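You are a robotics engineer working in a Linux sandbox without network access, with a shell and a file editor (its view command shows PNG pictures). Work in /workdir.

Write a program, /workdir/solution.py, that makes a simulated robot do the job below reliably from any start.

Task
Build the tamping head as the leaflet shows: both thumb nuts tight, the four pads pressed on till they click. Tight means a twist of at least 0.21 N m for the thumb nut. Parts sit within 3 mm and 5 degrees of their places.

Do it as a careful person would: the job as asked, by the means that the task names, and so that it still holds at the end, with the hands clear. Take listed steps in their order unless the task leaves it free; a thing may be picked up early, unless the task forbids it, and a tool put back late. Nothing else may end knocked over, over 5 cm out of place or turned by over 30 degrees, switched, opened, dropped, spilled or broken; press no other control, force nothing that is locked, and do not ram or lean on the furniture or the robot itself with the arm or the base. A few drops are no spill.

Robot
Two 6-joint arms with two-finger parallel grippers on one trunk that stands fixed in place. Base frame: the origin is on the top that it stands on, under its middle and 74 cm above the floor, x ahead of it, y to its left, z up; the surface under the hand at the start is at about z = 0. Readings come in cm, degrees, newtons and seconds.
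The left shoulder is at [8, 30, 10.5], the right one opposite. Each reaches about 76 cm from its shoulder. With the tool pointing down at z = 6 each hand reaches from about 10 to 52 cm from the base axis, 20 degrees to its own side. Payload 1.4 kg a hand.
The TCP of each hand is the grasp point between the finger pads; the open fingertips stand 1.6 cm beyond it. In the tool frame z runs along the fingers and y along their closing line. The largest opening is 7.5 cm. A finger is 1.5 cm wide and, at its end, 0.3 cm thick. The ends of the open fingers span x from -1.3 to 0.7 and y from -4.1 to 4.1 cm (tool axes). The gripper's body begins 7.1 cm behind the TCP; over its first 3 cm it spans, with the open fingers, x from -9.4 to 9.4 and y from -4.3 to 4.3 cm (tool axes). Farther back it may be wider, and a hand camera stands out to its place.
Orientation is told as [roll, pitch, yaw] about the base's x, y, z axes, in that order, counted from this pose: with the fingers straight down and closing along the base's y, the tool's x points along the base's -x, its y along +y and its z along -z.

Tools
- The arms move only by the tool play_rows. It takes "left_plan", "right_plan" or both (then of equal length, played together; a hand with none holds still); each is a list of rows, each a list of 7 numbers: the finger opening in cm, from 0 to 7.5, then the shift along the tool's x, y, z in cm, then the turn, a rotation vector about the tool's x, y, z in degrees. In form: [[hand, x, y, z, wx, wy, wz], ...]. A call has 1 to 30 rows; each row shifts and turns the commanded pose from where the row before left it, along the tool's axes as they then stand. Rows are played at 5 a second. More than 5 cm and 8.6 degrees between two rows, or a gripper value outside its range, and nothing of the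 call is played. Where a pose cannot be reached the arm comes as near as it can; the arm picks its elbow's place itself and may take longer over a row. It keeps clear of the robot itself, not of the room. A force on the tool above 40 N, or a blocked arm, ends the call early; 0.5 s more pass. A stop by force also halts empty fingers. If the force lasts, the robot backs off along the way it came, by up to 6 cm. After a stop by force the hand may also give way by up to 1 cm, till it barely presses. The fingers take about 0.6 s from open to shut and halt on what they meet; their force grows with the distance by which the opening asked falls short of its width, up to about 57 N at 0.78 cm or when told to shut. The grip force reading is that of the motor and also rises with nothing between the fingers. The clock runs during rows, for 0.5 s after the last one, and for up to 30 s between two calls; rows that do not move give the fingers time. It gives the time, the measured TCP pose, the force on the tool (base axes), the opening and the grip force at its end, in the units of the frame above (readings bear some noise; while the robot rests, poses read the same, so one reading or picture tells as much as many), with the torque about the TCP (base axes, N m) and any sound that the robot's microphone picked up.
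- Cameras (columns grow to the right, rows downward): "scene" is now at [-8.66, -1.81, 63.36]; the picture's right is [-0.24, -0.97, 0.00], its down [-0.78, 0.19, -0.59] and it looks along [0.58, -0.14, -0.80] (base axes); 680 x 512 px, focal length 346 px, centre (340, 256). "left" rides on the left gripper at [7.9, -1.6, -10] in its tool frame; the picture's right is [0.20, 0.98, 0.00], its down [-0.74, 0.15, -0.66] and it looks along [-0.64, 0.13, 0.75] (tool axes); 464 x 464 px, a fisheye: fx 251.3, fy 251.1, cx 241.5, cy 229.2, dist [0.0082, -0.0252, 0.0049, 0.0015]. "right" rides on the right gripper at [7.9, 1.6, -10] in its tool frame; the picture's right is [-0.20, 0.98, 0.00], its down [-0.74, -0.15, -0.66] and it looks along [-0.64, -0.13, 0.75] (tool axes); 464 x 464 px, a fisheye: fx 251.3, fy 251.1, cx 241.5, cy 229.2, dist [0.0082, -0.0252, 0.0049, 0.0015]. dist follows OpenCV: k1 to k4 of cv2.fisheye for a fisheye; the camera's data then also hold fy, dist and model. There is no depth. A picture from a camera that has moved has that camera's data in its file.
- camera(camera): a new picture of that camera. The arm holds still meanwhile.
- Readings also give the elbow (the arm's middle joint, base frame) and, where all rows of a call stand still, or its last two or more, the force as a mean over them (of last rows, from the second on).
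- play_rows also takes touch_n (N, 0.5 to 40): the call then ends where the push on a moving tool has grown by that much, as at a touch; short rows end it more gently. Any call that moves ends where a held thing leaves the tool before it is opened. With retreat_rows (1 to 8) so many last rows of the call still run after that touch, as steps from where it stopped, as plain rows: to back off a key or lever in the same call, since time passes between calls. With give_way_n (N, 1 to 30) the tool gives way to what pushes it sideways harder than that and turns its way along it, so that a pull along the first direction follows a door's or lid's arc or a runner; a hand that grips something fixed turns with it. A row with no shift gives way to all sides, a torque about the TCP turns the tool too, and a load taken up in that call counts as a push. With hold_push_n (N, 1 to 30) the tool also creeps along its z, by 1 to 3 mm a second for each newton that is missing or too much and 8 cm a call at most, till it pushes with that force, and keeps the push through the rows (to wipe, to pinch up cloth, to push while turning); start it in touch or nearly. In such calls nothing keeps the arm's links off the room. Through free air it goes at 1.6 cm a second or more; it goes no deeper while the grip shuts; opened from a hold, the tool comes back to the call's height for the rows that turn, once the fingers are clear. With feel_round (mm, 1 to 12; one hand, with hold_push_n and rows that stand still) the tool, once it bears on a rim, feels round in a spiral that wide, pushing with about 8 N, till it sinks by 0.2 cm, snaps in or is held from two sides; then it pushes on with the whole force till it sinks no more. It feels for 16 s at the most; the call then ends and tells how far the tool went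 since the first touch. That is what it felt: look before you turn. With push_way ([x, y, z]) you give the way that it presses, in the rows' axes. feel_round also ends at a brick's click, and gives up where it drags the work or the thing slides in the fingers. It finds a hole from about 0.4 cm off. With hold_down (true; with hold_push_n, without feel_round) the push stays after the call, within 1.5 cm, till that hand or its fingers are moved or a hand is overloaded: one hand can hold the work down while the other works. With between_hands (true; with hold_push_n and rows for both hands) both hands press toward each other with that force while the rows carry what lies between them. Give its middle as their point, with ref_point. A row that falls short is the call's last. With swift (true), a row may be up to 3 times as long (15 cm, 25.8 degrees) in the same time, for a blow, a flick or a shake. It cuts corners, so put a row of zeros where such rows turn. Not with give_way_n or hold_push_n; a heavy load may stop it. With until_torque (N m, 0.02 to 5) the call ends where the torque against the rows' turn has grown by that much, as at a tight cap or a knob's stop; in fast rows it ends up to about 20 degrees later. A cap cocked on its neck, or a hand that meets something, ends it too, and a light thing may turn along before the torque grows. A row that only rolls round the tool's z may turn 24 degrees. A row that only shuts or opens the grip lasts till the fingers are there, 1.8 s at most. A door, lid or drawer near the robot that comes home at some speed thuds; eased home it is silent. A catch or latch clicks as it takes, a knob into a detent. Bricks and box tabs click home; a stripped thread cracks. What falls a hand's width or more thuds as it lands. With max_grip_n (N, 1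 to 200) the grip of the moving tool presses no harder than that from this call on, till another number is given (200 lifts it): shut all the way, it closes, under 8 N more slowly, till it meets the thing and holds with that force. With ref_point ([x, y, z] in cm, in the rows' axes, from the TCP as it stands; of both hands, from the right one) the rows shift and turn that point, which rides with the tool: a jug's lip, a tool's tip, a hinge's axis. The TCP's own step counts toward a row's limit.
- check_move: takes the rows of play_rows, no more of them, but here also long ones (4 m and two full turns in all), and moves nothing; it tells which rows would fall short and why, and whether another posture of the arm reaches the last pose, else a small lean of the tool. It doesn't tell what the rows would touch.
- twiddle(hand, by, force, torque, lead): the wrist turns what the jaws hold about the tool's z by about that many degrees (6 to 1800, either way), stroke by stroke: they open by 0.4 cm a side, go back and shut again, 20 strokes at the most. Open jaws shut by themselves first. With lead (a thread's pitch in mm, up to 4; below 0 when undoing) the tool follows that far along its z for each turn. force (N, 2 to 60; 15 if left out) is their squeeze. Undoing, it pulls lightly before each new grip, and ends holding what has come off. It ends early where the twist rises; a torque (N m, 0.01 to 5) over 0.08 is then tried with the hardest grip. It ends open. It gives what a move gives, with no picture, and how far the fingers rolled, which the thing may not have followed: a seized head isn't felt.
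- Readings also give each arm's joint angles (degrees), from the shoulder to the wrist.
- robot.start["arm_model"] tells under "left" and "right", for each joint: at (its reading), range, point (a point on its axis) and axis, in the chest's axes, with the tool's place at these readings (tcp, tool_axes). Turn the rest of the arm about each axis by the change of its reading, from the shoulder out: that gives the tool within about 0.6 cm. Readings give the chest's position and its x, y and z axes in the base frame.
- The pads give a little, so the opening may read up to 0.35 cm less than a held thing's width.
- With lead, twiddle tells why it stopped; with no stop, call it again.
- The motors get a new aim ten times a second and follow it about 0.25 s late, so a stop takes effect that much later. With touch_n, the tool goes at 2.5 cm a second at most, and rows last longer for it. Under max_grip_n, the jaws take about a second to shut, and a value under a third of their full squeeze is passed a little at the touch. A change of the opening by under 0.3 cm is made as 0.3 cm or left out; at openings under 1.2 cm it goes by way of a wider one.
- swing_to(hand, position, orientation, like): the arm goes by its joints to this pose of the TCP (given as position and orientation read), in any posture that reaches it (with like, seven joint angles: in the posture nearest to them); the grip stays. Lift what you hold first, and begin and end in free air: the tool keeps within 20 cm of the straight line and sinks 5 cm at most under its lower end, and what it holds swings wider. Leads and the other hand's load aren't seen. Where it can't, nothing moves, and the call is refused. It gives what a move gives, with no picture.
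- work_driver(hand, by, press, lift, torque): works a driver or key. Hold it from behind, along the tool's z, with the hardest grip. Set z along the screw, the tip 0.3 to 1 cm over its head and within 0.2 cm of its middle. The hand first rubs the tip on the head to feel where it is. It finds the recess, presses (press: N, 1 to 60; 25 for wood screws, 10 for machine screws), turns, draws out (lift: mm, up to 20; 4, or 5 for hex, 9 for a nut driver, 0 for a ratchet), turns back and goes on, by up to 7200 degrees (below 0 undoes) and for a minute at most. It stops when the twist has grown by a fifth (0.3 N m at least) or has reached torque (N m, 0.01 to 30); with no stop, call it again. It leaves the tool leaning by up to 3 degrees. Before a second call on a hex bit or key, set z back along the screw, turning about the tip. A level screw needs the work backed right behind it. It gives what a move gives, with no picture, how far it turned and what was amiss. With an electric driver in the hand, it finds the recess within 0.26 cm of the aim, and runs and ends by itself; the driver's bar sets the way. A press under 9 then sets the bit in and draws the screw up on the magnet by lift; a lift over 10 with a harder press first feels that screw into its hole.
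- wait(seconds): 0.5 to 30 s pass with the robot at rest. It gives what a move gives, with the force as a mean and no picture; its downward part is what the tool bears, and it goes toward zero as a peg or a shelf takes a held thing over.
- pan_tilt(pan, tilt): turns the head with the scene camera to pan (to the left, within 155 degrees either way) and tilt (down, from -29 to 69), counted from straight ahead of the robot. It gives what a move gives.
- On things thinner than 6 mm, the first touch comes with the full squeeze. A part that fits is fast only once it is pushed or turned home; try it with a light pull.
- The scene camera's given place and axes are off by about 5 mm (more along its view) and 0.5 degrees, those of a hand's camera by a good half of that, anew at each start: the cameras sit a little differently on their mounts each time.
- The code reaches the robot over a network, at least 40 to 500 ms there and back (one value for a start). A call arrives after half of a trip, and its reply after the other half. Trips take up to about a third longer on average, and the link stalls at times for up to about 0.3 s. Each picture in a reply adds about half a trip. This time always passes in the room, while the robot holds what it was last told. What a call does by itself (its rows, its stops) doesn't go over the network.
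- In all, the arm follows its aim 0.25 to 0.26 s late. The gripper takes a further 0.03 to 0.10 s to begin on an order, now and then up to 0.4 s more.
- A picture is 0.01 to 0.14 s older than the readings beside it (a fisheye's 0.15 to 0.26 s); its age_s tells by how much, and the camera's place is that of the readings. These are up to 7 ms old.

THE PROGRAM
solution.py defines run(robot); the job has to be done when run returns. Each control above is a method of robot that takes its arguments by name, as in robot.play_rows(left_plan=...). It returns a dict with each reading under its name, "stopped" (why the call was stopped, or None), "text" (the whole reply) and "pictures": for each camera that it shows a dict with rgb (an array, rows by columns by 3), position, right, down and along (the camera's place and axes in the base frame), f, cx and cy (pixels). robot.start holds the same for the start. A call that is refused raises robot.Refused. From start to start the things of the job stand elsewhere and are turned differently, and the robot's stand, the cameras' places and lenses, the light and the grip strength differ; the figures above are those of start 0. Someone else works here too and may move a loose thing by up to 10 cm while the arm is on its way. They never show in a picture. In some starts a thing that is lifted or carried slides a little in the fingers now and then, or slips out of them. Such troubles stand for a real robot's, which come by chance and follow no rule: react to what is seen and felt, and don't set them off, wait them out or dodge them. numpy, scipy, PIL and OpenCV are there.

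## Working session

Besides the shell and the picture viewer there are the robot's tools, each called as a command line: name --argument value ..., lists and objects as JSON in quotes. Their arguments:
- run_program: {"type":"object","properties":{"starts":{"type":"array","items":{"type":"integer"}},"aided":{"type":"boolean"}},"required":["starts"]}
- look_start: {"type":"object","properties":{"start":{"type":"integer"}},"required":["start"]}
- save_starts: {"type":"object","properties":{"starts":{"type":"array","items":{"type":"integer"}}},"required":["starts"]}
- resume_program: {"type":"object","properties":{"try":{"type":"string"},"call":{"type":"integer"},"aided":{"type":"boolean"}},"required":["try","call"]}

Start 0 reads:
time: 0.0
left_position: [39.82, 29.32, 11.75]
left_orientation: [-0.8, 0.1, 0.1]
left_contact_force: [-0.1, -0.2, 0.5]
left_wrist_torque: [0.03, 0.01, 0.02]
left_finger_gap: 7.49
left_gripper_force: 0.0
left_joint angles: [0.6, 24.7, 0.0, 76.1, 79.3, 89.2, 0.7]
left_elbow: [19.0, 29.89, 34.5]
right_position: [39.77, -29.43, 12.49]
right_orientation: [0.7, 0.6, 0.8]
right_contact_force: [0.7, 0.5, 0.3]
right_wrist_torque: [0.02, 0.02, -0.02]
right_finger_gap: 7.49
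right_gripper_force: 0.1
right_joint angles: [0.6, 25.4, 0.0, 73.6, 81.6, 89.3, -0.2]
right_elbow: [19.3, -29.9, 34.4]
chest position: [0.01, -0.01, 10.5]
chest axes: [[1.0, 0.0, 0.0], [0.0, 1.0, 0.0], [0.0, 0.0, 1.0]]
head pan, tilt: [-13.8, 53.6]
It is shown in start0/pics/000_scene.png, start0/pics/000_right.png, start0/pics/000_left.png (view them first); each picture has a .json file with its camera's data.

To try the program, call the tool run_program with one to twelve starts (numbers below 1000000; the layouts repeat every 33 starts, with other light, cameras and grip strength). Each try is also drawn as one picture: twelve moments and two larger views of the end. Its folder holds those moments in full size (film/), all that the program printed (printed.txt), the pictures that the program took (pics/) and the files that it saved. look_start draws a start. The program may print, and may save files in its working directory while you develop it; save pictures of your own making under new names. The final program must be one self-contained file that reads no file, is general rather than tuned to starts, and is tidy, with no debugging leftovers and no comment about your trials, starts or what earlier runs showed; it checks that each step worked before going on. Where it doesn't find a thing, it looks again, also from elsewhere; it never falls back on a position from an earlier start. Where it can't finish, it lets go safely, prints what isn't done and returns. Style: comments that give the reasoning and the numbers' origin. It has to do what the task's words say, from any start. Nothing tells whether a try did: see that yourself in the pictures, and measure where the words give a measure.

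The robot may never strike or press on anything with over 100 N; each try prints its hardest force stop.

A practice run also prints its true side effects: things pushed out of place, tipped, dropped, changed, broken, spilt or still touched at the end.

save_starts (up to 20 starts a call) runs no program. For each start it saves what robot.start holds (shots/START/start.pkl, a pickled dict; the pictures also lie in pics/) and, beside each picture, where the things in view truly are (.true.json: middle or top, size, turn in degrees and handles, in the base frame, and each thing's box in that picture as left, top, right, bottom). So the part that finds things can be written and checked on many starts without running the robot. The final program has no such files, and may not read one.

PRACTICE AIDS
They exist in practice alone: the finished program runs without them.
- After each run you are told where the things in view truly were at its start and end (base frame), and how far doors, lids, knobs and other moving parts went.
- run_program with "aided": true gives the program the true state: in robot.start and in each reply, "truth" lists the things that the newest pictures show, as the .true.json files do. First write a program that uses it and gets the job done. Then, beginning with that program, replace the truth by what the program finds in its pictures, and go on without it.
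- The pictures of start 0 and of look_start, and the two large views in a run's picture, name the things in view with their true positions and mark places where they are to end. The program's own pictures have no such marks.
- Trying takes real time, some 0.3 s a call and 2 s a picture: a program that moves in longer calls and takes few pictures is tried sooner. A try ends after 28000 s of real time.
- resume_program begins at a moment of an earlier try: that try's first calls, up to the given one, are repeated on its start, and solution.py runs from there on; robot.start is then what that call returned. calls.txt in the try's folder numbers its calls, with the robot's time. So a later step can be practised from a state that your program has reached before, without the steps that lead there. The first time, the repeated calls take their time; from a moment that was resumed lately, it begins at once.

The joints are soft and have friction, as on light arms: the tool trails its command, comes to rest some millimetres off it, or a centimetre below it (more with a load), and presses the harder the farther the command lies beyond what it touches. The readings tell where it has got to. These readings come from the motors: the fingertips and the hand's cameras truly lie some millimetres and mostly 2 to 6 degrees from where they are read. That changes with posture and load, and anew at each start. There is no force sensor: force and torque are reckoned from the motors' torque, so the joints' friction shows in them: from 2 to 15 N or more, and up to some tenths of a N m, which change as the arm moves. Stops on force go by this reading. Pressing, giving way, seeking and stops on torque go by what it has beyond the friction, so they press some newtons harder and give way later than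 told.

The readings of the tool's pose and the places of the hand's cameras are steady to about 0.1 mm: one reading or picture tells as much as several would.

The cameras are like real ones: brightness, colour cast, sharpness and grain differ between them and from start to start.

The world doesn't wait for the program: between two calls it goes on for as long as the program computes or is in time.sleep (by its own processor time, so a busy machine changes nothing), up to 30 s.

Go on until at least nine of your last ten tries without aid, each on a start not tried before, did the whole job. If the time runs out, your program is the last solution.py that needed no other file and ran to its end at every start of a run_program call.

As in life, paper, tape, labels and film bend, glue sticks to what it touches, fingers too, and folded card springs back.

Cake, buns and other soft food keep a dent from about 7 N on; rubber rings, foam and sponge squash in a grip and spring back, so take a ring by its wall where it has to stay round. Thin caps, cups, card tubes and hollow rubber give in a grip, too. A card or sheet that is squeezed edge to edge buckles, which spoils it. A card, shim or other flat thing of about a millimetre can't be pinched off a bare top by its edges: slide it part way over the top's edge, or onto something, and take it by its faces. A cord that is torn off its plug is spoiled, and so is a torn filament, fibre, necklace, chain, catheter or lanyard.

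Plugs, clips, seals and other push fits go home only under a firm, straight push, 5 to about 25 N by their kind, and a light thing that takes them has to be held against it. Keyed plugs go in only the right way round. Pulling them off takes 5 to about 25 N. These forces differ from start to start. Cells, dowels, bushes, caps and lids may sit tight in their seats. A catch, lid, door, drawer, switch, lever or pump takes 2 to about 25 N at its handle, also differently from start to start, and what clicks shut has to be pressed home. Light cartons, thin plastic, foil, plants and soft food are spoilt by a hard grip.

```bash
cd /workdir; ls -laR . | head -50; for f in start0/pics/*.json; do echo $f; cat $f; echo; done; nproc; free -g; python3 -c "import cv2, numpy, scipy; print(cv2.__version__, numpy.__version__, scipy.__version__)"
```

```text
.:
total 16
drwxr-xr-x  4 agent agent 4096 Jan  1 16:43 .
drwxr-xr-x 22 root  root  4096 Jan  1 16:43 ..
drwxr-xr-x  2 agent agent 4096 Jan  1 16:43 pics
drwxr-xr-x  3 agent agent 4096 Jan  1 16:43 start0

./pics:
total 8
drwxr-xr-x 2 agent agent 4096 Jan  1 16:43 .
drwxr-xr-x 4 agent agent 4096 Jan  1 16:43 ..

./start0:
total 12
drwxr-xr-x 3 agent agent 4096 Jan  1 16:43 .
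drwxr-xr-x 4 agent agent 4096 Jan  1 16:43 ..
drwxr-xr-x 2 agent agent 4096 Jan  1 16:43 pics

./start0/pics:
total 1004
drwxr-xr-x 2 agent agent   4096 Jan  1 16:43 .
drwxr-xr-x 3 agent agent   4096 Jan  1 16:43 ..
-rw-r--r-- 1 agent agent    272 Jan  1  1970 000_left.json
-rw-r--r-- 1 agent agent 226983 Jan  1  1970 000_left.png
-rw-r--r-- 1 agent agent    268 Jan  1  1970 000_right.json
-rw-r--r-- 1 agent agent 317052 Jan  1  1970 000_right.png
-rw-r--r-- 1 agent agent    195 Jan  1  1970 000_scene.json
-rw-r--r-- 1 agent agent 458368 Jan  1  1970 000_scene.png
start0/pics/000_left.json
{"position": [32.01, 27.83, 21.72], "right": [-0.2053, 0.9786, -0.0124], "down": [0.7401, 0.1636, 0.6523], "along": [0.6404, 0.1248, -0.7579], "f": 251.3, "cx": 241.5, "cy": 229.2, "fy": 251.1, "dist": [0.0082, -0.0252, 0.0049, 0.0015], "model": "fisheye", "age_s": 0.234}
start0/pics/000_right.json
{"position": [32.0, -28.1, 22.71], "right": [0.1884, 0.982, 0.0109], "down": [0.7492, -0.1509, 0.645], "along": [0.635, -0.1133, -0.7641], "f": 251.3, "cx": 241.5, "cy": 229.2, "fy": 251.1, "dist": [0.0082, -0.0252, 0.0049, 0.0015], "model": "fisheye", "age_s": 0.189}
start0/pics/000_scene.json
{"position": [-8.66, -1.81, 63.36], "right": [-0.2389, -0.971, 0.0], "down": [-0.7813, 0.1922, -0.5938], "along": [0.5766, -0.1418, -0.8046], "f": 346.3, "cx": 340.0, "cy": 256.0, "age_s": 0.121}
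2
               total        used        free      shared  buff/cache   available
Mem:               3           0           3           0           0           3
Swap:              0           0           0
4.12.0 2.3.5 1.16.1
```

View /workdir/start0/pics/000_scene.png

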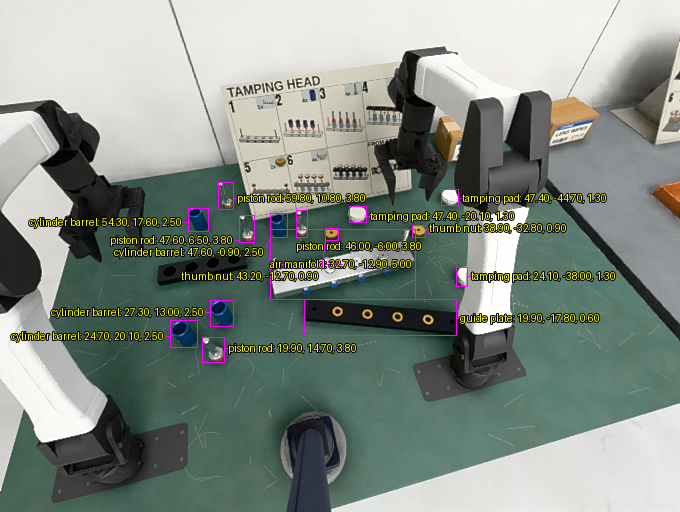

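View /workdir/start0/pics/000_right.png

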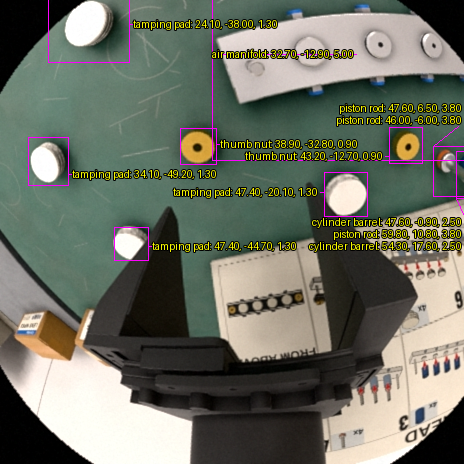

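View /workdir/start0/pics/000_left.png

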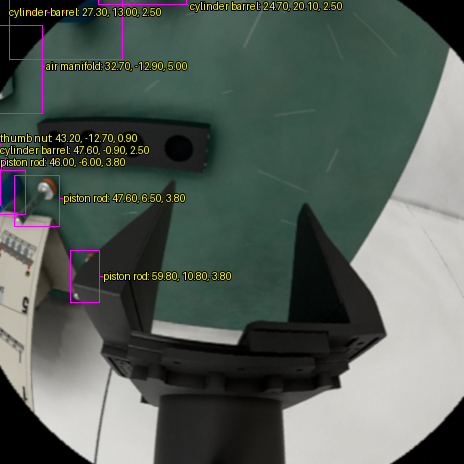

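save_starts --starts '[0,1,2,3,4,5,6,7,8,9,10,11,12,13,14,15,16,17,18,19]'

```text
shots/0: start.pkl, pics/000_scene.true.json, pics/000_right.true.json, pics/000_left.true.json
shots/1: start.pkl, pics/000_scene.true.json, pics/000_right.true.json, pics/000_left.true.json
shots/2: start.pkl, pics/000_scene.true.json, pics/000_right.true.json, pics/000_left.true.json
shots/3: start.pkl, pics/000_scene.true.json, pics/000_right.true.json, pics/000_left.true.json
shots/4: start.pkl, pics/000_scene.true.json, pics/000_right.true.json, pics/000_left.true.json
shots/5: start.pkl, pics/000_scene.true.json, pics/000_right.true.json, pics/000_left.true.json
shots/6: start.pkl, pics/000_scene.true.json, pics/000_right.true.json, pics/000_left.true.json
shots/7: start.pkl, pics/000_scene.true.json, pics/000_right.true.json, pics/000_left.true.json
shots/8: start.pkl, pics/000_scene.true.json, pics/000_right.true.json, pics/000_left.true.json
shots/9: start.pkl, pics/000_scene.true.json, pics/000_right.true.json, pics/000_left.true.json
shots/10: start.pkl, pics/000_scene.true.json, pics/000_right.true.json, pics/000_left.true.json
shots/11: start.pkl, pics/000_scene.true.json, pics/000_right.true.json, pics/000_left.true.json
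shots/12: start.pkl, pics/000_scene.true.json, pics/000_right.true.json, pics/000_left.true.json
shots/13: start.pkl, pics/000_scene.true.json, pics/000_right.true.json, pics/000_left.true.json
shots/14: start.pkl, pics/000_scene.true.json, pics/000_right.true.json, pics/000_left.true.json
shots/15: start.pkl, pics/000_scene.true.json, pics/000_right.true.json, pics/000_left.true.json
shots/16: start.pkl, pics/000_scene.true.json, pics/000_right.true.json, pics/000_left.true.json
shots/17: start.pkl, pics/000_scene.true.json, pics/000_right.true.json, pics/000_left.true.json
shots/18: start.pkl, pics/000_scene.true.json, pics/000_right.true.json, pics/000_left.true.json
shots/19: start.pkl, pics/000_scene.true.json, pics/000_right.true.json, pics/000_left.true.json
```

```bash
cd /workdir; ls; ls shots/0 shots/0/pics; cat shots/0/pics/000_scene.true.json; echo; python3 -c "
import pickle
s=pickle.load(open('shots/0/start.pkl','rb'))
for k,v in s.items():
    if k!='pictures': print(k, repr(v)[:3000])
print({k:{a:(b if a!='rgb' else b.shape) for a,b in v.items()} for k,v in s['pictures'].items()})
"
```

```text
pics
shots
start0
shots/0:
pics
start.pkl

shots/0/pics:
000_left.json
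000_left.png
000_left.true.json
000_right.json
000_right.png
000_right.true.json
000_scene.json
000_scene.png
000_scene.true.json
{"time_s": 0.0, "things": [{"name": "air manifold", "centre": [32.7, -12.9, 5.0], "size": [31.0, 6.8, 9.9], "yaw": -88.0, "tilt": 0, "foot_top_z": [0.0, 9.9], "box": [270, 229, 415, 299]}, {"name": "cylinder barrel", "centre": [27.3, 13.0, 2.5], "size": [3.2, 3.2, 5.0], "yaw": 71.0, "tilt": 0, "foot_top_z": [0.0, 5.0], "box": [210, 300, 233, 326]}, {"name": "piston rod", "centre": [46.0, -6.0, 3.8], "size": [2.4, 2.4, 7.6], "yaw": -93.0, "tilt": 0, "foot_top_z": [0.0, 7.6], "box": [296, 210, 307, 237]}, {"name": "cylinder barrel", "centre": [24.7, 20.1, 2.5], "size": [3.2, 3.2, 5.0], "yaw": -67.0, "tilt": 0, "foot_top_z": [0.0, 5.0], "box": [170, 320, 197, 347]}, {"name": "piston rod", "centre": [59.8, 10.8, 3.8], "size": [2.4, 2.4, 7.6], "yaw": -145.0, "tilt": 0, "foot_top_z": [0.0, 7.6], "box": [218, 182, 233, 209]}, {"name": "cylinder barrel", "centre": [47.6, -0.9, 2.5], "size": [3.2, 3.2, 5.0], "yaw": -129.0, "tilt": 0, "foot_top_z": [0.0, 5.0], "box": [270, 213, 287, 237]}, {"name": "piston rod", "centre": [19.9, 14.7, 3.8], "size": [2.4, 2.4, 7.6], "yaw": -167.0, "tilt": 0, "foot_top_z": [0.0, 7.6], "box": [202, 337, 224, 362]}, {"name": "cylinder barrel", "centre": [54.3, 17.6, 2.5], "size": [3.2, 3.2, 5.0], "yaw": -174.0, "tilt": 0, "foot_top_z": [0.0, 5.0], "box": [188, 208, 208, 231]}, {"name": "piston rod", "centre": [47.6, 6.5, 3.8], "size": [2.4, 2.4, 7.6], "yaw": -158.0, "tilt": 0, "foot_top_z": [0.0, 7.6], "box": [239, 215, 254, 242]}, {"name": "guide plate", "centre": [19.9, -17.8, 0.6], "size": [31.0, 4.4, 1.2], "yaw": -110.0, "tilt": 0, "foot_top_z": [0.0, 1.2], "box": [304, 299, 456, 335]}, {"name": "tamping pad", "centre":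 [47.4, -44.7, 1.3], "size": [4.2, 4.2, 2.5], "yaw": 23.0, "tilt": 0, "foot_top_z": [0.0, 2.5], "box": [441, 189, 458, 205]}, {"name": "tamping pad", "centre": [34.1, -49.2, 1.3], "size": [4.2, 4.2, 2.5], "yaw": -152.0, "tilt": 0, "foot_top_z": [0.0, 2.5]}, {"name": "tamping pad", "centre": [47.4, -20.1, 1.3], "size": [4.2, 4.2, 2.5], "yaw": -72.0, "tilt": 0, "foot_top_z": [0.0, 2.5], "box": [349, 206, 366, 222]}, {"name": "tamping pad", "centre": [24.1, -38.0, 1.3], "size": [4.2, 4.2, 2.5], "yaw": 120.0, "tilt": 0, "foot_top_z": [0.0, 2.5], "box": [456, 267, 467, 286]}, {"name": "thumb nut", "centre": [38.9, -32.8, 0.9], "size": [3.0, 3.0, 1.7], "yaw": 21.0, "tilt": 0, "foot_top_z": [0.0, 1.7], "box": [412, 225, 425, 237]}, {"name": "thumb nut", "centre": [43.2, -12.7, 0.9], "size": [3.0, 3.0, 1.7], "yaw": 131.0, "tilt": 0, "foot_top_z": [0.0, 1.7], "box": [325, 228, 338, 240]}]}
stopped None
text 'time: 0.0\nleft_position: [39.82, 29.32, 11.75]\nleft_orientation: [-0.8, 0.1, 0.1]\nleft_contact_force: [-0.1, -0.2, 0.5]\nleft_wrist_torque: [0.03, 0.01, 0.02]\nleft_finger_gap: 7.49\nleft_gripper_force: 0.0\nleft_joint angles: [0.6, 24.7, 0.0, 76.1, 79.3, 89.2, 0.7]\nleft_elbow: [19.0, 29.89, 34.5]\nright_position: [39.77, -29.43, 12.49]\nright_orientation: [0.7, 0.6, 0.8]\nright_contact_force: [0.7, 0.5, 0.3]\nright_wrist_torque: [0.02, 0.02, -0.02]\nright_finger_gap: 7.49\nright_gripper_force: 0.1\nright_joint angles: [0.6, 25.4, 0.0, 73.6, 81.6, 89.3, -0.2]\nright_elbow: [19.3, -29.9, 34.4]\nchest position: [0.01, -0.01, 10.5]\nchest axes: [[1.0, 0.0, 0.0], [0.0, 1.0, 0.0], [0.0, 0.0, 1.0]]\nhead pan, tilt: [-13.8, 53.6]'
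time 0.0
left_position [39.82, 29.32, 11.75]
left_orientation [-0.8, 0.1, 0.1]
left_contact_force [-0.1, -0.2, 0.5]
left_wrist_torque [0.03, 0.01, 0.02]
left_finger_gap 7.49
left_gripper_force 0.0
left_joint angles [0.6, 24.7, 0.0, 76.1, 79.3, 89.2, 0.7]
left_elbow [19.0, 29.89, 34.5]
right_position [39.77, -29.43, 12.49]
right_orientation [0.7, 0.6, 0.8]
right_contact_force [0.7, 0.5, 0.3]
right_wrist_torque [0.02, 0.02, -0.02]
right_finger_gap 7.49
right_gripper_force 0.1
right_joint angles [0.6, 25.4, 0.0, 73.6, 81.6, 89.3, -0.2]
right_elbow [19.3, -29.9, 34.4]
chest position [0.01, -0.01, 10.5]
chest axes [[1.0, 0.0, 0.0], [0.0, 1.0, 0.0], [0.0, 0.0, 1.0]]
head pan, tilt [-13.8, 53.6]
arm_model {'left': {'at': [0.64, 24.73, 0.01, 76.08, 79.25, 89.17, 0.72], 'range': [[-148.0, 173.0], [-88.0, 118.0], [0.0, 0.0], [2.0, 175.0], [-88.0, 88.0], [2.0, 178.0], [-118.0, 118.0]], 'point': [[6.0, 30.0, -4.09], [8.0, 29.98, 0.0], [8.0, 29.98, 0.0], [19.04, 29.85, 23.98], [44.23, 29.57, 25.28], [48.18, 29.53, 17.88], [44.22, 29.52, 14.35]], 'axis': [[0.0, 0.0, -1.0], [0.0111, 0.9999, 0.0], [0.0, 0.0, 0.0], [0.0111, 0.9999, 0.0], [0.0111, 0.9999, 0.0], [0.9999, -0.0111, -0.0011], [0.0012, 0.0144, 0.9999]], 'slides': [False, False, False, False, False, False, False], 'tcp': [39.81, 29.33, 1.26], 'tool_axes': [[-1.0, -0.0014, 0.0013], [-0.0014, 0.9999, -0.0144], [-0.0012, -0.0144, -0.9999]]}, 'right': {'at': [0.63, 25.35, 0.0, 73.65, 81.63, 89.27, -0.17], 'range': [[-148.0, 173.0], [-88.0, 118.0], [0.0, 0.0], [2.0, 175.0], [-88.0, 88.0], [2.0, 178.0], [-118.0, 118.0]], 'point': [[6.0, -30.0, -4.09], [8.0, -29.98, 0.0], [8.0, -29.98, 0.0], [19.3, -29.85, 23.86], [44.44, -29.57, 25.95], [48.31, -29.53, 18.51], [44.32, -29.53, 15.02]], 'axis': [[0.0, 0.0, 1.0], [-0.0111, 0.9999, 0.0],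 [0.0, 0.0, 0.0], [-0.0111, 0.9999, 0.0], [-0.0111, 0.9999, 0.0], [-0.9999, -0.0111, 0.011], [-0.0111, 0.0126, -0.9999]], 'slides': [False, False, False, False, False, False, False], 'tcp': [39.77, -29.43, 1.97], 'tool_axes': [[-0.9998, -0.0141, 0.011], [-0.014, 0.9998, 0.0128], [-0.0111, 0.0126, -0.9999]]}}
{'scene': {'position': array([-8.66, -1.81, 63.36]), 'right': array([-0.2389, -0.971 ,  0.    ]), 'down': array([-0.7813,  0.1922, -0.5938]), 'along': array([ 0.5766, -0.1418, -0.8046]), 'f': 346.3, 'cx': 340.0, 'cy': 256.0, 'age_s': 0.121, 'rgb': (512, 680, 3)}, 'right': {'position': array([ 32.  , -28.1 ,  22.71]), 'right': array([0.1884, 0.982 , 0.0109]), 'down': array([ 0.7492, -0.1509,  0.645 ]), 'along': array([ 0.635 , -0.1133, -0.7641]), 'f': 251.3, 'cx': 241.5, 'cy': 229.2, 'fy': 251.1, 'dist': array([ 0.0082, -0.0252,  0.0049,  0.0015]), 'model': 'fisheye', 'age_s': 0.189, 'rgb': (464, 464, 3)}, 'left': {'position': array([32.01, 27.83, 21.72]), 'right': array([-0.2053,  0.9786, -0.0124]), 'down': array([0.7401, 0.1636, 0.6523]), 'along': array([ 0.6404,  0.1248, -0.7579]), 'f': 251.3, 'cx': 241.5, 'cy': 229.2, 'fy': 251.1, 'dist': array([ 0.0082, -0.0252,  0.0049,  0.0015]), 'model': 'fisheye', 'age_s': 0.234, 'rgb': (464, 464, 3)}}
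```

save_starts --starts '[20,21,22,23,24,25,26,27,28,29,30,31,32]'

```text
shots/20: start.pkl, pics/000_scene.true.json, pics/000_right.true.json, pics/000_left.true.json
shots/21: start.pkl, pics/000_scene.true.json, pics/000_right.true.json, pics/000_left.true.json
shots/22: start.pkl, pics/000_scene.true.json, pics/000_right.true.json, pics/000_left.true.json
shots/23: start.pkl, pics/000_scene.true.json, pics/000_right.true.json, pics/000_left.true.json
shots/24: start.pkl, pics/000_scene.true.json, pics/000_right.true.json, pics/000_left.true.json
shots/25: start.pkl, pics/000_scene.true.json, pics/000_right.true.json, pics/000_left.true.json
shots/26: start.pkl, pics/000_scene.true.json, pics/000_right.true.json, pics/000_left.true.json
shots/27: start.pkl, pics/000_scene.true.json, pics/000_right.true.json, pics/000_left.true.json
shots/28: start.pkl, pics/000_scene.true.json, pics/000_right.true.json, pics/000_left.true.json
shots/29: start.pkl, pics/000_scene.true.json, pics/000_right.true.json, pics/000_left.true.json
shots/30: start.pkl, pics/000_scene.true.json, pics/000_right.true.json, pics/000_left.true.json
shots/31: start.pkl, pics/000_scene.true.json, pics/000_right.true.json, pics/000_left.true.json
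shots/32: start.pkl, pics/000_scene.true.json, pics/000_right.true.json, pics/000_left.true.json
```

```bash
cd /workdir; mkdir -p v; python3 -c "
from PIL import Image
for b in range(0,33,6):
    W=Image.new('RGB',(680*3,512*2))
    for i in range(6):
        if b+i<33:
            W.paste(Image.open(f'shots/{b+i}/pics/000_scene.png'),((i%3)*680,(i//3)*512))
    W.save(f'v/m{b}.png')
im=Image.open('shots/0/pics/000_scene.png').crop((140,50,480,370)).resize((1360,1280),Image.LANCZOS); im.save('v/a.png')
"
python3 -c "
import json
for s in range(33):
    T={}
    for c in ['scene','left','right']:
        for t in json.load(open(f'shots/{s}/pics/000_{c}.true.json'))['things']:
            T[(t['name'],tuple(t['centre']))]=t
    print(s, len(T))
    import collections
    d=collections.defaultdict(list)
    for (n,c),t in T.items(): d[n].append((c[0],c[1])+((t['yaw'],) if t['size'][0]>10 else ())+(('T',t['tilt']) if t['tilt'] else ()))
    if s<8:
      for n in d: print('   ',n,d[n])
    else: print('   ',{n:len(d[n]) for n in d}, d['air manifold'], d['guide plate'])
"
```

```text
0 16
    air manifold [(32.7, -12.9, -88.0)]
    cylinder barrel [(27.3, 13.0), (24.7, 20.1), (47.6, -0.9), (54.3, 17.6)]
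    piston rod [(46.0, -6.0), (59.8, 10.8), (19.9, 14.7), (47.6, 6.5)]
    guide plate [(19.9, -17.8, -110.0)]
    tamping pad [(47.4, -44.7), (34.1, -49.2), (47.4, -20.1), (24.1, -38.0)]
    thumb nut [(38.9, -32.8), (43.2, -12.7)]
1 16
    air manifold [(42.2, -21.4, 69.0)]
    cylinder barrel [(30.8, 16.3), (29.5, -2.6), (59.7, 3.1), (5.0, -7.3)]
    piston rod [(23.1, 1.9), (16.1, 8.1), (32.6, 9.4), (34.1, 2.6)]
    guide plate [(16.1, -16.1, -4.0)]
    tamping pad [(21.3, -26.4), (23.8, -52.9), (46.2, -48.7), (37.9, -51.6)]
    thumb nut [(27.9, -41.5), (39.4, -43.1)]
2 16
    air manifold [(33.4, -12.6, -129.0)]
    cylinder barrel [(56.3, 19.4), (22.5, 10.4), (15.7, 13.3), (48.0, 7.6)]
    piston rod [(26.1, 18.8), (33.2, 13.6), (57.7, 3.1), (34.5, 31.3)]
    guide plate [(12.8, -7.2, 95.0)]
    tamping pad [(30.6, -35.7), (41.6, -54.1), (20.8, -38.8), (23.7, -53.3)]
    thumb nut [(37.0, -35.0), (35.0, -44.1)]
3 16
    air manifold [(32.8, 7.3, -128.0)]
    cylinder barrel [(36.8, 51.7), (49.0, 28.6), (23.0, 26.4), (56.7, 48.1)]
    piston rod [(54.6, 40.4), (42.6, 32.2), (42.8, 41.2), (51.0, 17.2)]
    guide plate [(26.5, 17.1, -138.0)]
    tamping pad [(16.2, 19.4), (24.3, -13.8), (33.8, -7.8), (12.8, -22.4)]
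    thumb nut [(42.8, 1.4), (39.8, -4.2)]
4 16
    air manifold [(37.6, 15.2, -138.0)]
    cylinder barrel [(41.1, 55.3), (38.3, 48.5), (49.1, 32.3), (23.0, 27.2)]
    piston rod [(48.3, 7.4), (49.8, 39.1), (64.3, 25.9), (19.4, 34.8)]
    guide plate [(30.9, 22.6, -133.0)]
    tamping pad [(15.3, -16.4), (14.5, 18.6), (25.8, -13.2), (21.7, -1.5)]
    thumb nut [(38.5, 2.8), (30.6, -5.0)]
5 16
    air manifold [(32.8, -5.9, -87.0)]
    cylinder barrel [(50.1, 11.9), (24.1, 22.6), (49.8, 0.9), (32.6, 36.4)]
    piston rod [(47.7, 27.2), (19.7, 9.9), (44.5, -7.6)]
    guide plate [(11.0, 2.1, 101.0)]
    tamping pad [(37.8, -28.0), (22.0, -14.0), (45.8, -17.6), (26.8, -25.8)]
    thumb nut [(43.7, -0.8), (41.8, -42.3)]
    piston holder [(41.0, 27.0, -90.0)]
6 16
    air manifold [(37.0, -1.2, -93.0)]
    cylinder barrel [(26.3, 12.1), (20.2, 2.9), (20.6, 15.9), (10.2, 15.2)]
    piston rod [(28.7, 31.3), (34.8, 26.6), (45.6, -1.6), (44.8, 42.2)]
    guide plate [(13.2, -7.9, -93.0)]
    tamping pad [(46.9, -34.8), (25.8, -13.6), (24.0, -24.3), (57.1, -20.6)]
    thumb nut [(45.7, 7.4), (46.6, -20.8)]
7 16
    air manifold [(38.4, -14.8, -90.0)]
    cylinder barrel [(20.0, 7.8), (11.4, 0.4), (10.3, 13.1), (51.2, 26.6)]
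    piston rod [(27.6, 12.8), (31.4, -15.1), (31.6, 27.3), (51.2, 9.2)]
    guide plate [(23.9, -12.8, -87.0)]
    tamping pad [(12.5, -9.0), (33.3, -52.9), (13.5, -23.4), (22.1, -39.1)]
    thumb nut [(34.5, -35.2), (40.0, -34.9)]
8 16
    {'air manifold': 1, 'cylinder barrel': 3, 'piston rod': 4, 'guide plate': 1, 'tamping pad': 4, 'thumb nut': 2, 'piston seals carton': 1} [(38.2, 14.6, -134.0)] [(26.7, 19.5, -148.0)]
9 16
    {'air manifold': 1, 'cylinder barrel': 4, 'piston rod': 4, 'guide plate': 1, 'tamping pad': 4, 'thumb nut': 2} [(39.6, 17.3, -133.0)] [(33.6, 22.9, -136.0)]
10 16
    {'air manifold': 1, 'cylinder barrel': 4, 'piston rod': 4, 'guide plate': 1, 'tamping pad': 4, 'thumb nut': 2} [(30.8, -0.5, -89.0)] [(23.0, -2.0, -90.0)]
11 16
    {'air manifold': 1, 'cylinder barrel': 4, 'piston rod': 4, 'guide plate': 1, 'tamping pad': 4, 'thumb nut': 2} [(33.5, 11.3, -90.0)] [(14.3, 0.3, -92.0)]
12 16
    {'air manifold': 1, 'cylinder barrel': 4, 'piston rod': 3, 'guide plate': 1, 'tamping pad': 4, 'thumb nut': 2, 'piston holder': 1} [(32.3, 4.9, -97.0)] [(19.8, 1.3, -88.0)]
13 16
    {'air manifold': 1, 'cylinder barrel': 4, 'piston rod': 4, 'guide plate': 1, 'tamping pad': 4, 'thumb nut': 2} [(38.1, 12.8, -133.0)] [(24.7, 19.6, -123.0)]
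14 16
    {'air manifold': 1, 'cylinder barrel': 4, 'piston rod': 4, 'guide plate': 1, 'tamping pad': 4, 'thumb nut': 2} [(34.7, 7.2, -134.0)] [(27.7, 30.3, 64.0)]
15 16
    {'air manifold': 1, 'cylinder barrel': 4, 'piston rod': 4, 'guide plate': 1, 'tamping pad': 4, 'thumb nut': 2} [(31.3, 3.1, 55.0)] [(32.6, 21.2, -135.0)]
16 16
    {'air manifold': 1, 'cylinder barrel': 4, 'piston rod': 4, 'guide plate': 1, 'tamping pad': 4, 'thumb nut': 2} [(28.2, 6.3, -92.0)] [(18.5, -2.3, -87.0)]
17 16
    {'air manifold': 1, 'cylinder barrel': 4, 'piston rod': 4, 'guide plate': 1, 'tamping pad': 4, 'thumb nut': 2} [(37.5, -16.3, 127.0)] [(23.7, -18.0, -48.0)]
18 16
    {'air manifold': 1, 'cylinder barrel': 4, 'piston rod': 4, 'guide plate': 1, 'tamping pad': 4, 'thumb nut': 2} [(43.0, 8.5, -104.0)] [(15.7, 15.8, 0.0)]
19 16
    {'air manifold': 1, 'cylinder barrel': 4, 'piston rod': 4, 'guide plate': 1, 'tamping pad': 4, 'thumb nut': 2} [(38.9, -9.0, 123.0)] [(23.0, -12.0, -90.0)]
20 16
    {'air manifold': 1, 'cylinder barrel': 4, 'piston rod': 4, 'guide plate': 1, 'tamping pad': 4, 'thumb nut': 2} [(33.5, 0.1, -92.0)] [(22.8, 22.5, 82.0)]
21 16
    {'air manifold': 1, 'cylinder barrel': 4, 'piston rod': 4, 'guide plate': 1, 'tamping pad': 4, 'thumb nut': 2} [(33.0, 8.3, -91.0)] [(24.3, 5.2, 92.0)]
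22 16
    {'air manifold': 1, 'cylinder barrel': 4, 'piston rod': 4, 'guide plate': 1, 'tamping pad': 4, 'thumb nut': 1, 'piston holder': 1} [(35.0, -12.9, 139.0)] [(25.5, -24.1, -42.0)]
23 16
    {'air manifold': 1, 'cylinder barrel': 4, 'piston rod': 4, 'guide plate': 1, 'tamping pad': 4, 'thumb nut': 2} [(31.1, 6.6, -136.0)] [(24.9, 14.6, 43.0)]
24 16
    {'air manifold': 1, 'cylinder barrel': 4, 'piston rod': 4, 'guide plate': 1, 'tamping pad': 4, 'thumb nut': 2} [(35.2, 7.9, -137.0)] [(31.5, 19.9, 38.0)]
25 16
    {'air manifold': 1, 'cylinder barrel': 4, 'piston rod': 4, 'guide plate': 1, 'tamping pad': 4, 'thumb nut': 2} [(29.8, 3.9, -137.0)] [(21.9, 17.7, -135.0)]
26 16
    {'air manifold': 1, 'cylinder barrel': 4, 'piston rod': 4, 'guide plate': 1, 'tamping pad': 4, 'thumb nut': 2} [(39.6, -16.9, -106.0)] [(23.4, -7.0, -92.0)]
27 16
    {'air manifold': 1, 'cylinder barrel': 4, 'piston rod': 4, 'guide plate': 1, 'tamping pad': 4, 'thumb nut': 2} [(32.9, -22.8, -93.0)] [(23.3, -21.0, -89.0)]
28 16
    {'air manifold': 1, 'cylinder barrel': 4, 'piston rod': 4, 'guide plate': 1, 'tamping pad': 3, 'thumb nut': 2, 'piston holder': 1} [(31.5, -22.8, -92.0)] [(23.0, -22.0, -90.0)]
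29 16
    {'air manifold': 1, 'cylinder barrel': 4, 'piston rod': 4, 'guide plate': 1, 'tamping pad': 4, 'thumb nut': 2} [(30.4, 6.1, -91.0)] [(22.9, 9.4, -90.0)]
30 16
    {'air manifold': 1, 'cylinder barrel': 4, 'piston rod': 4, 'guide plate': 1, 'tamping pad': 4, 'thumb nut': 2} [(33.0, -5.2, -84.0)] [(22.3, 0.5, -89.0)]
31 16
    {'air manifold': 1, 'cylinder barrel': 4, 'piston rod': 4, 'guide plate': 1, 'tamping pad': 4, 'thumb nut': 2} [(34.1, 5.6, -90.0)] [(26.4, 14.3, 89.0)]
32 16
    {'air manifold': 1, 'cylinder barrel': 4, 'piston rod': 4, 'guide plate': 1, 'tamping pad': 4, 'thumb nut': 2} [(38.7, 0.1, 58.0)] [(23.1, -8.5, -90.0)]
```

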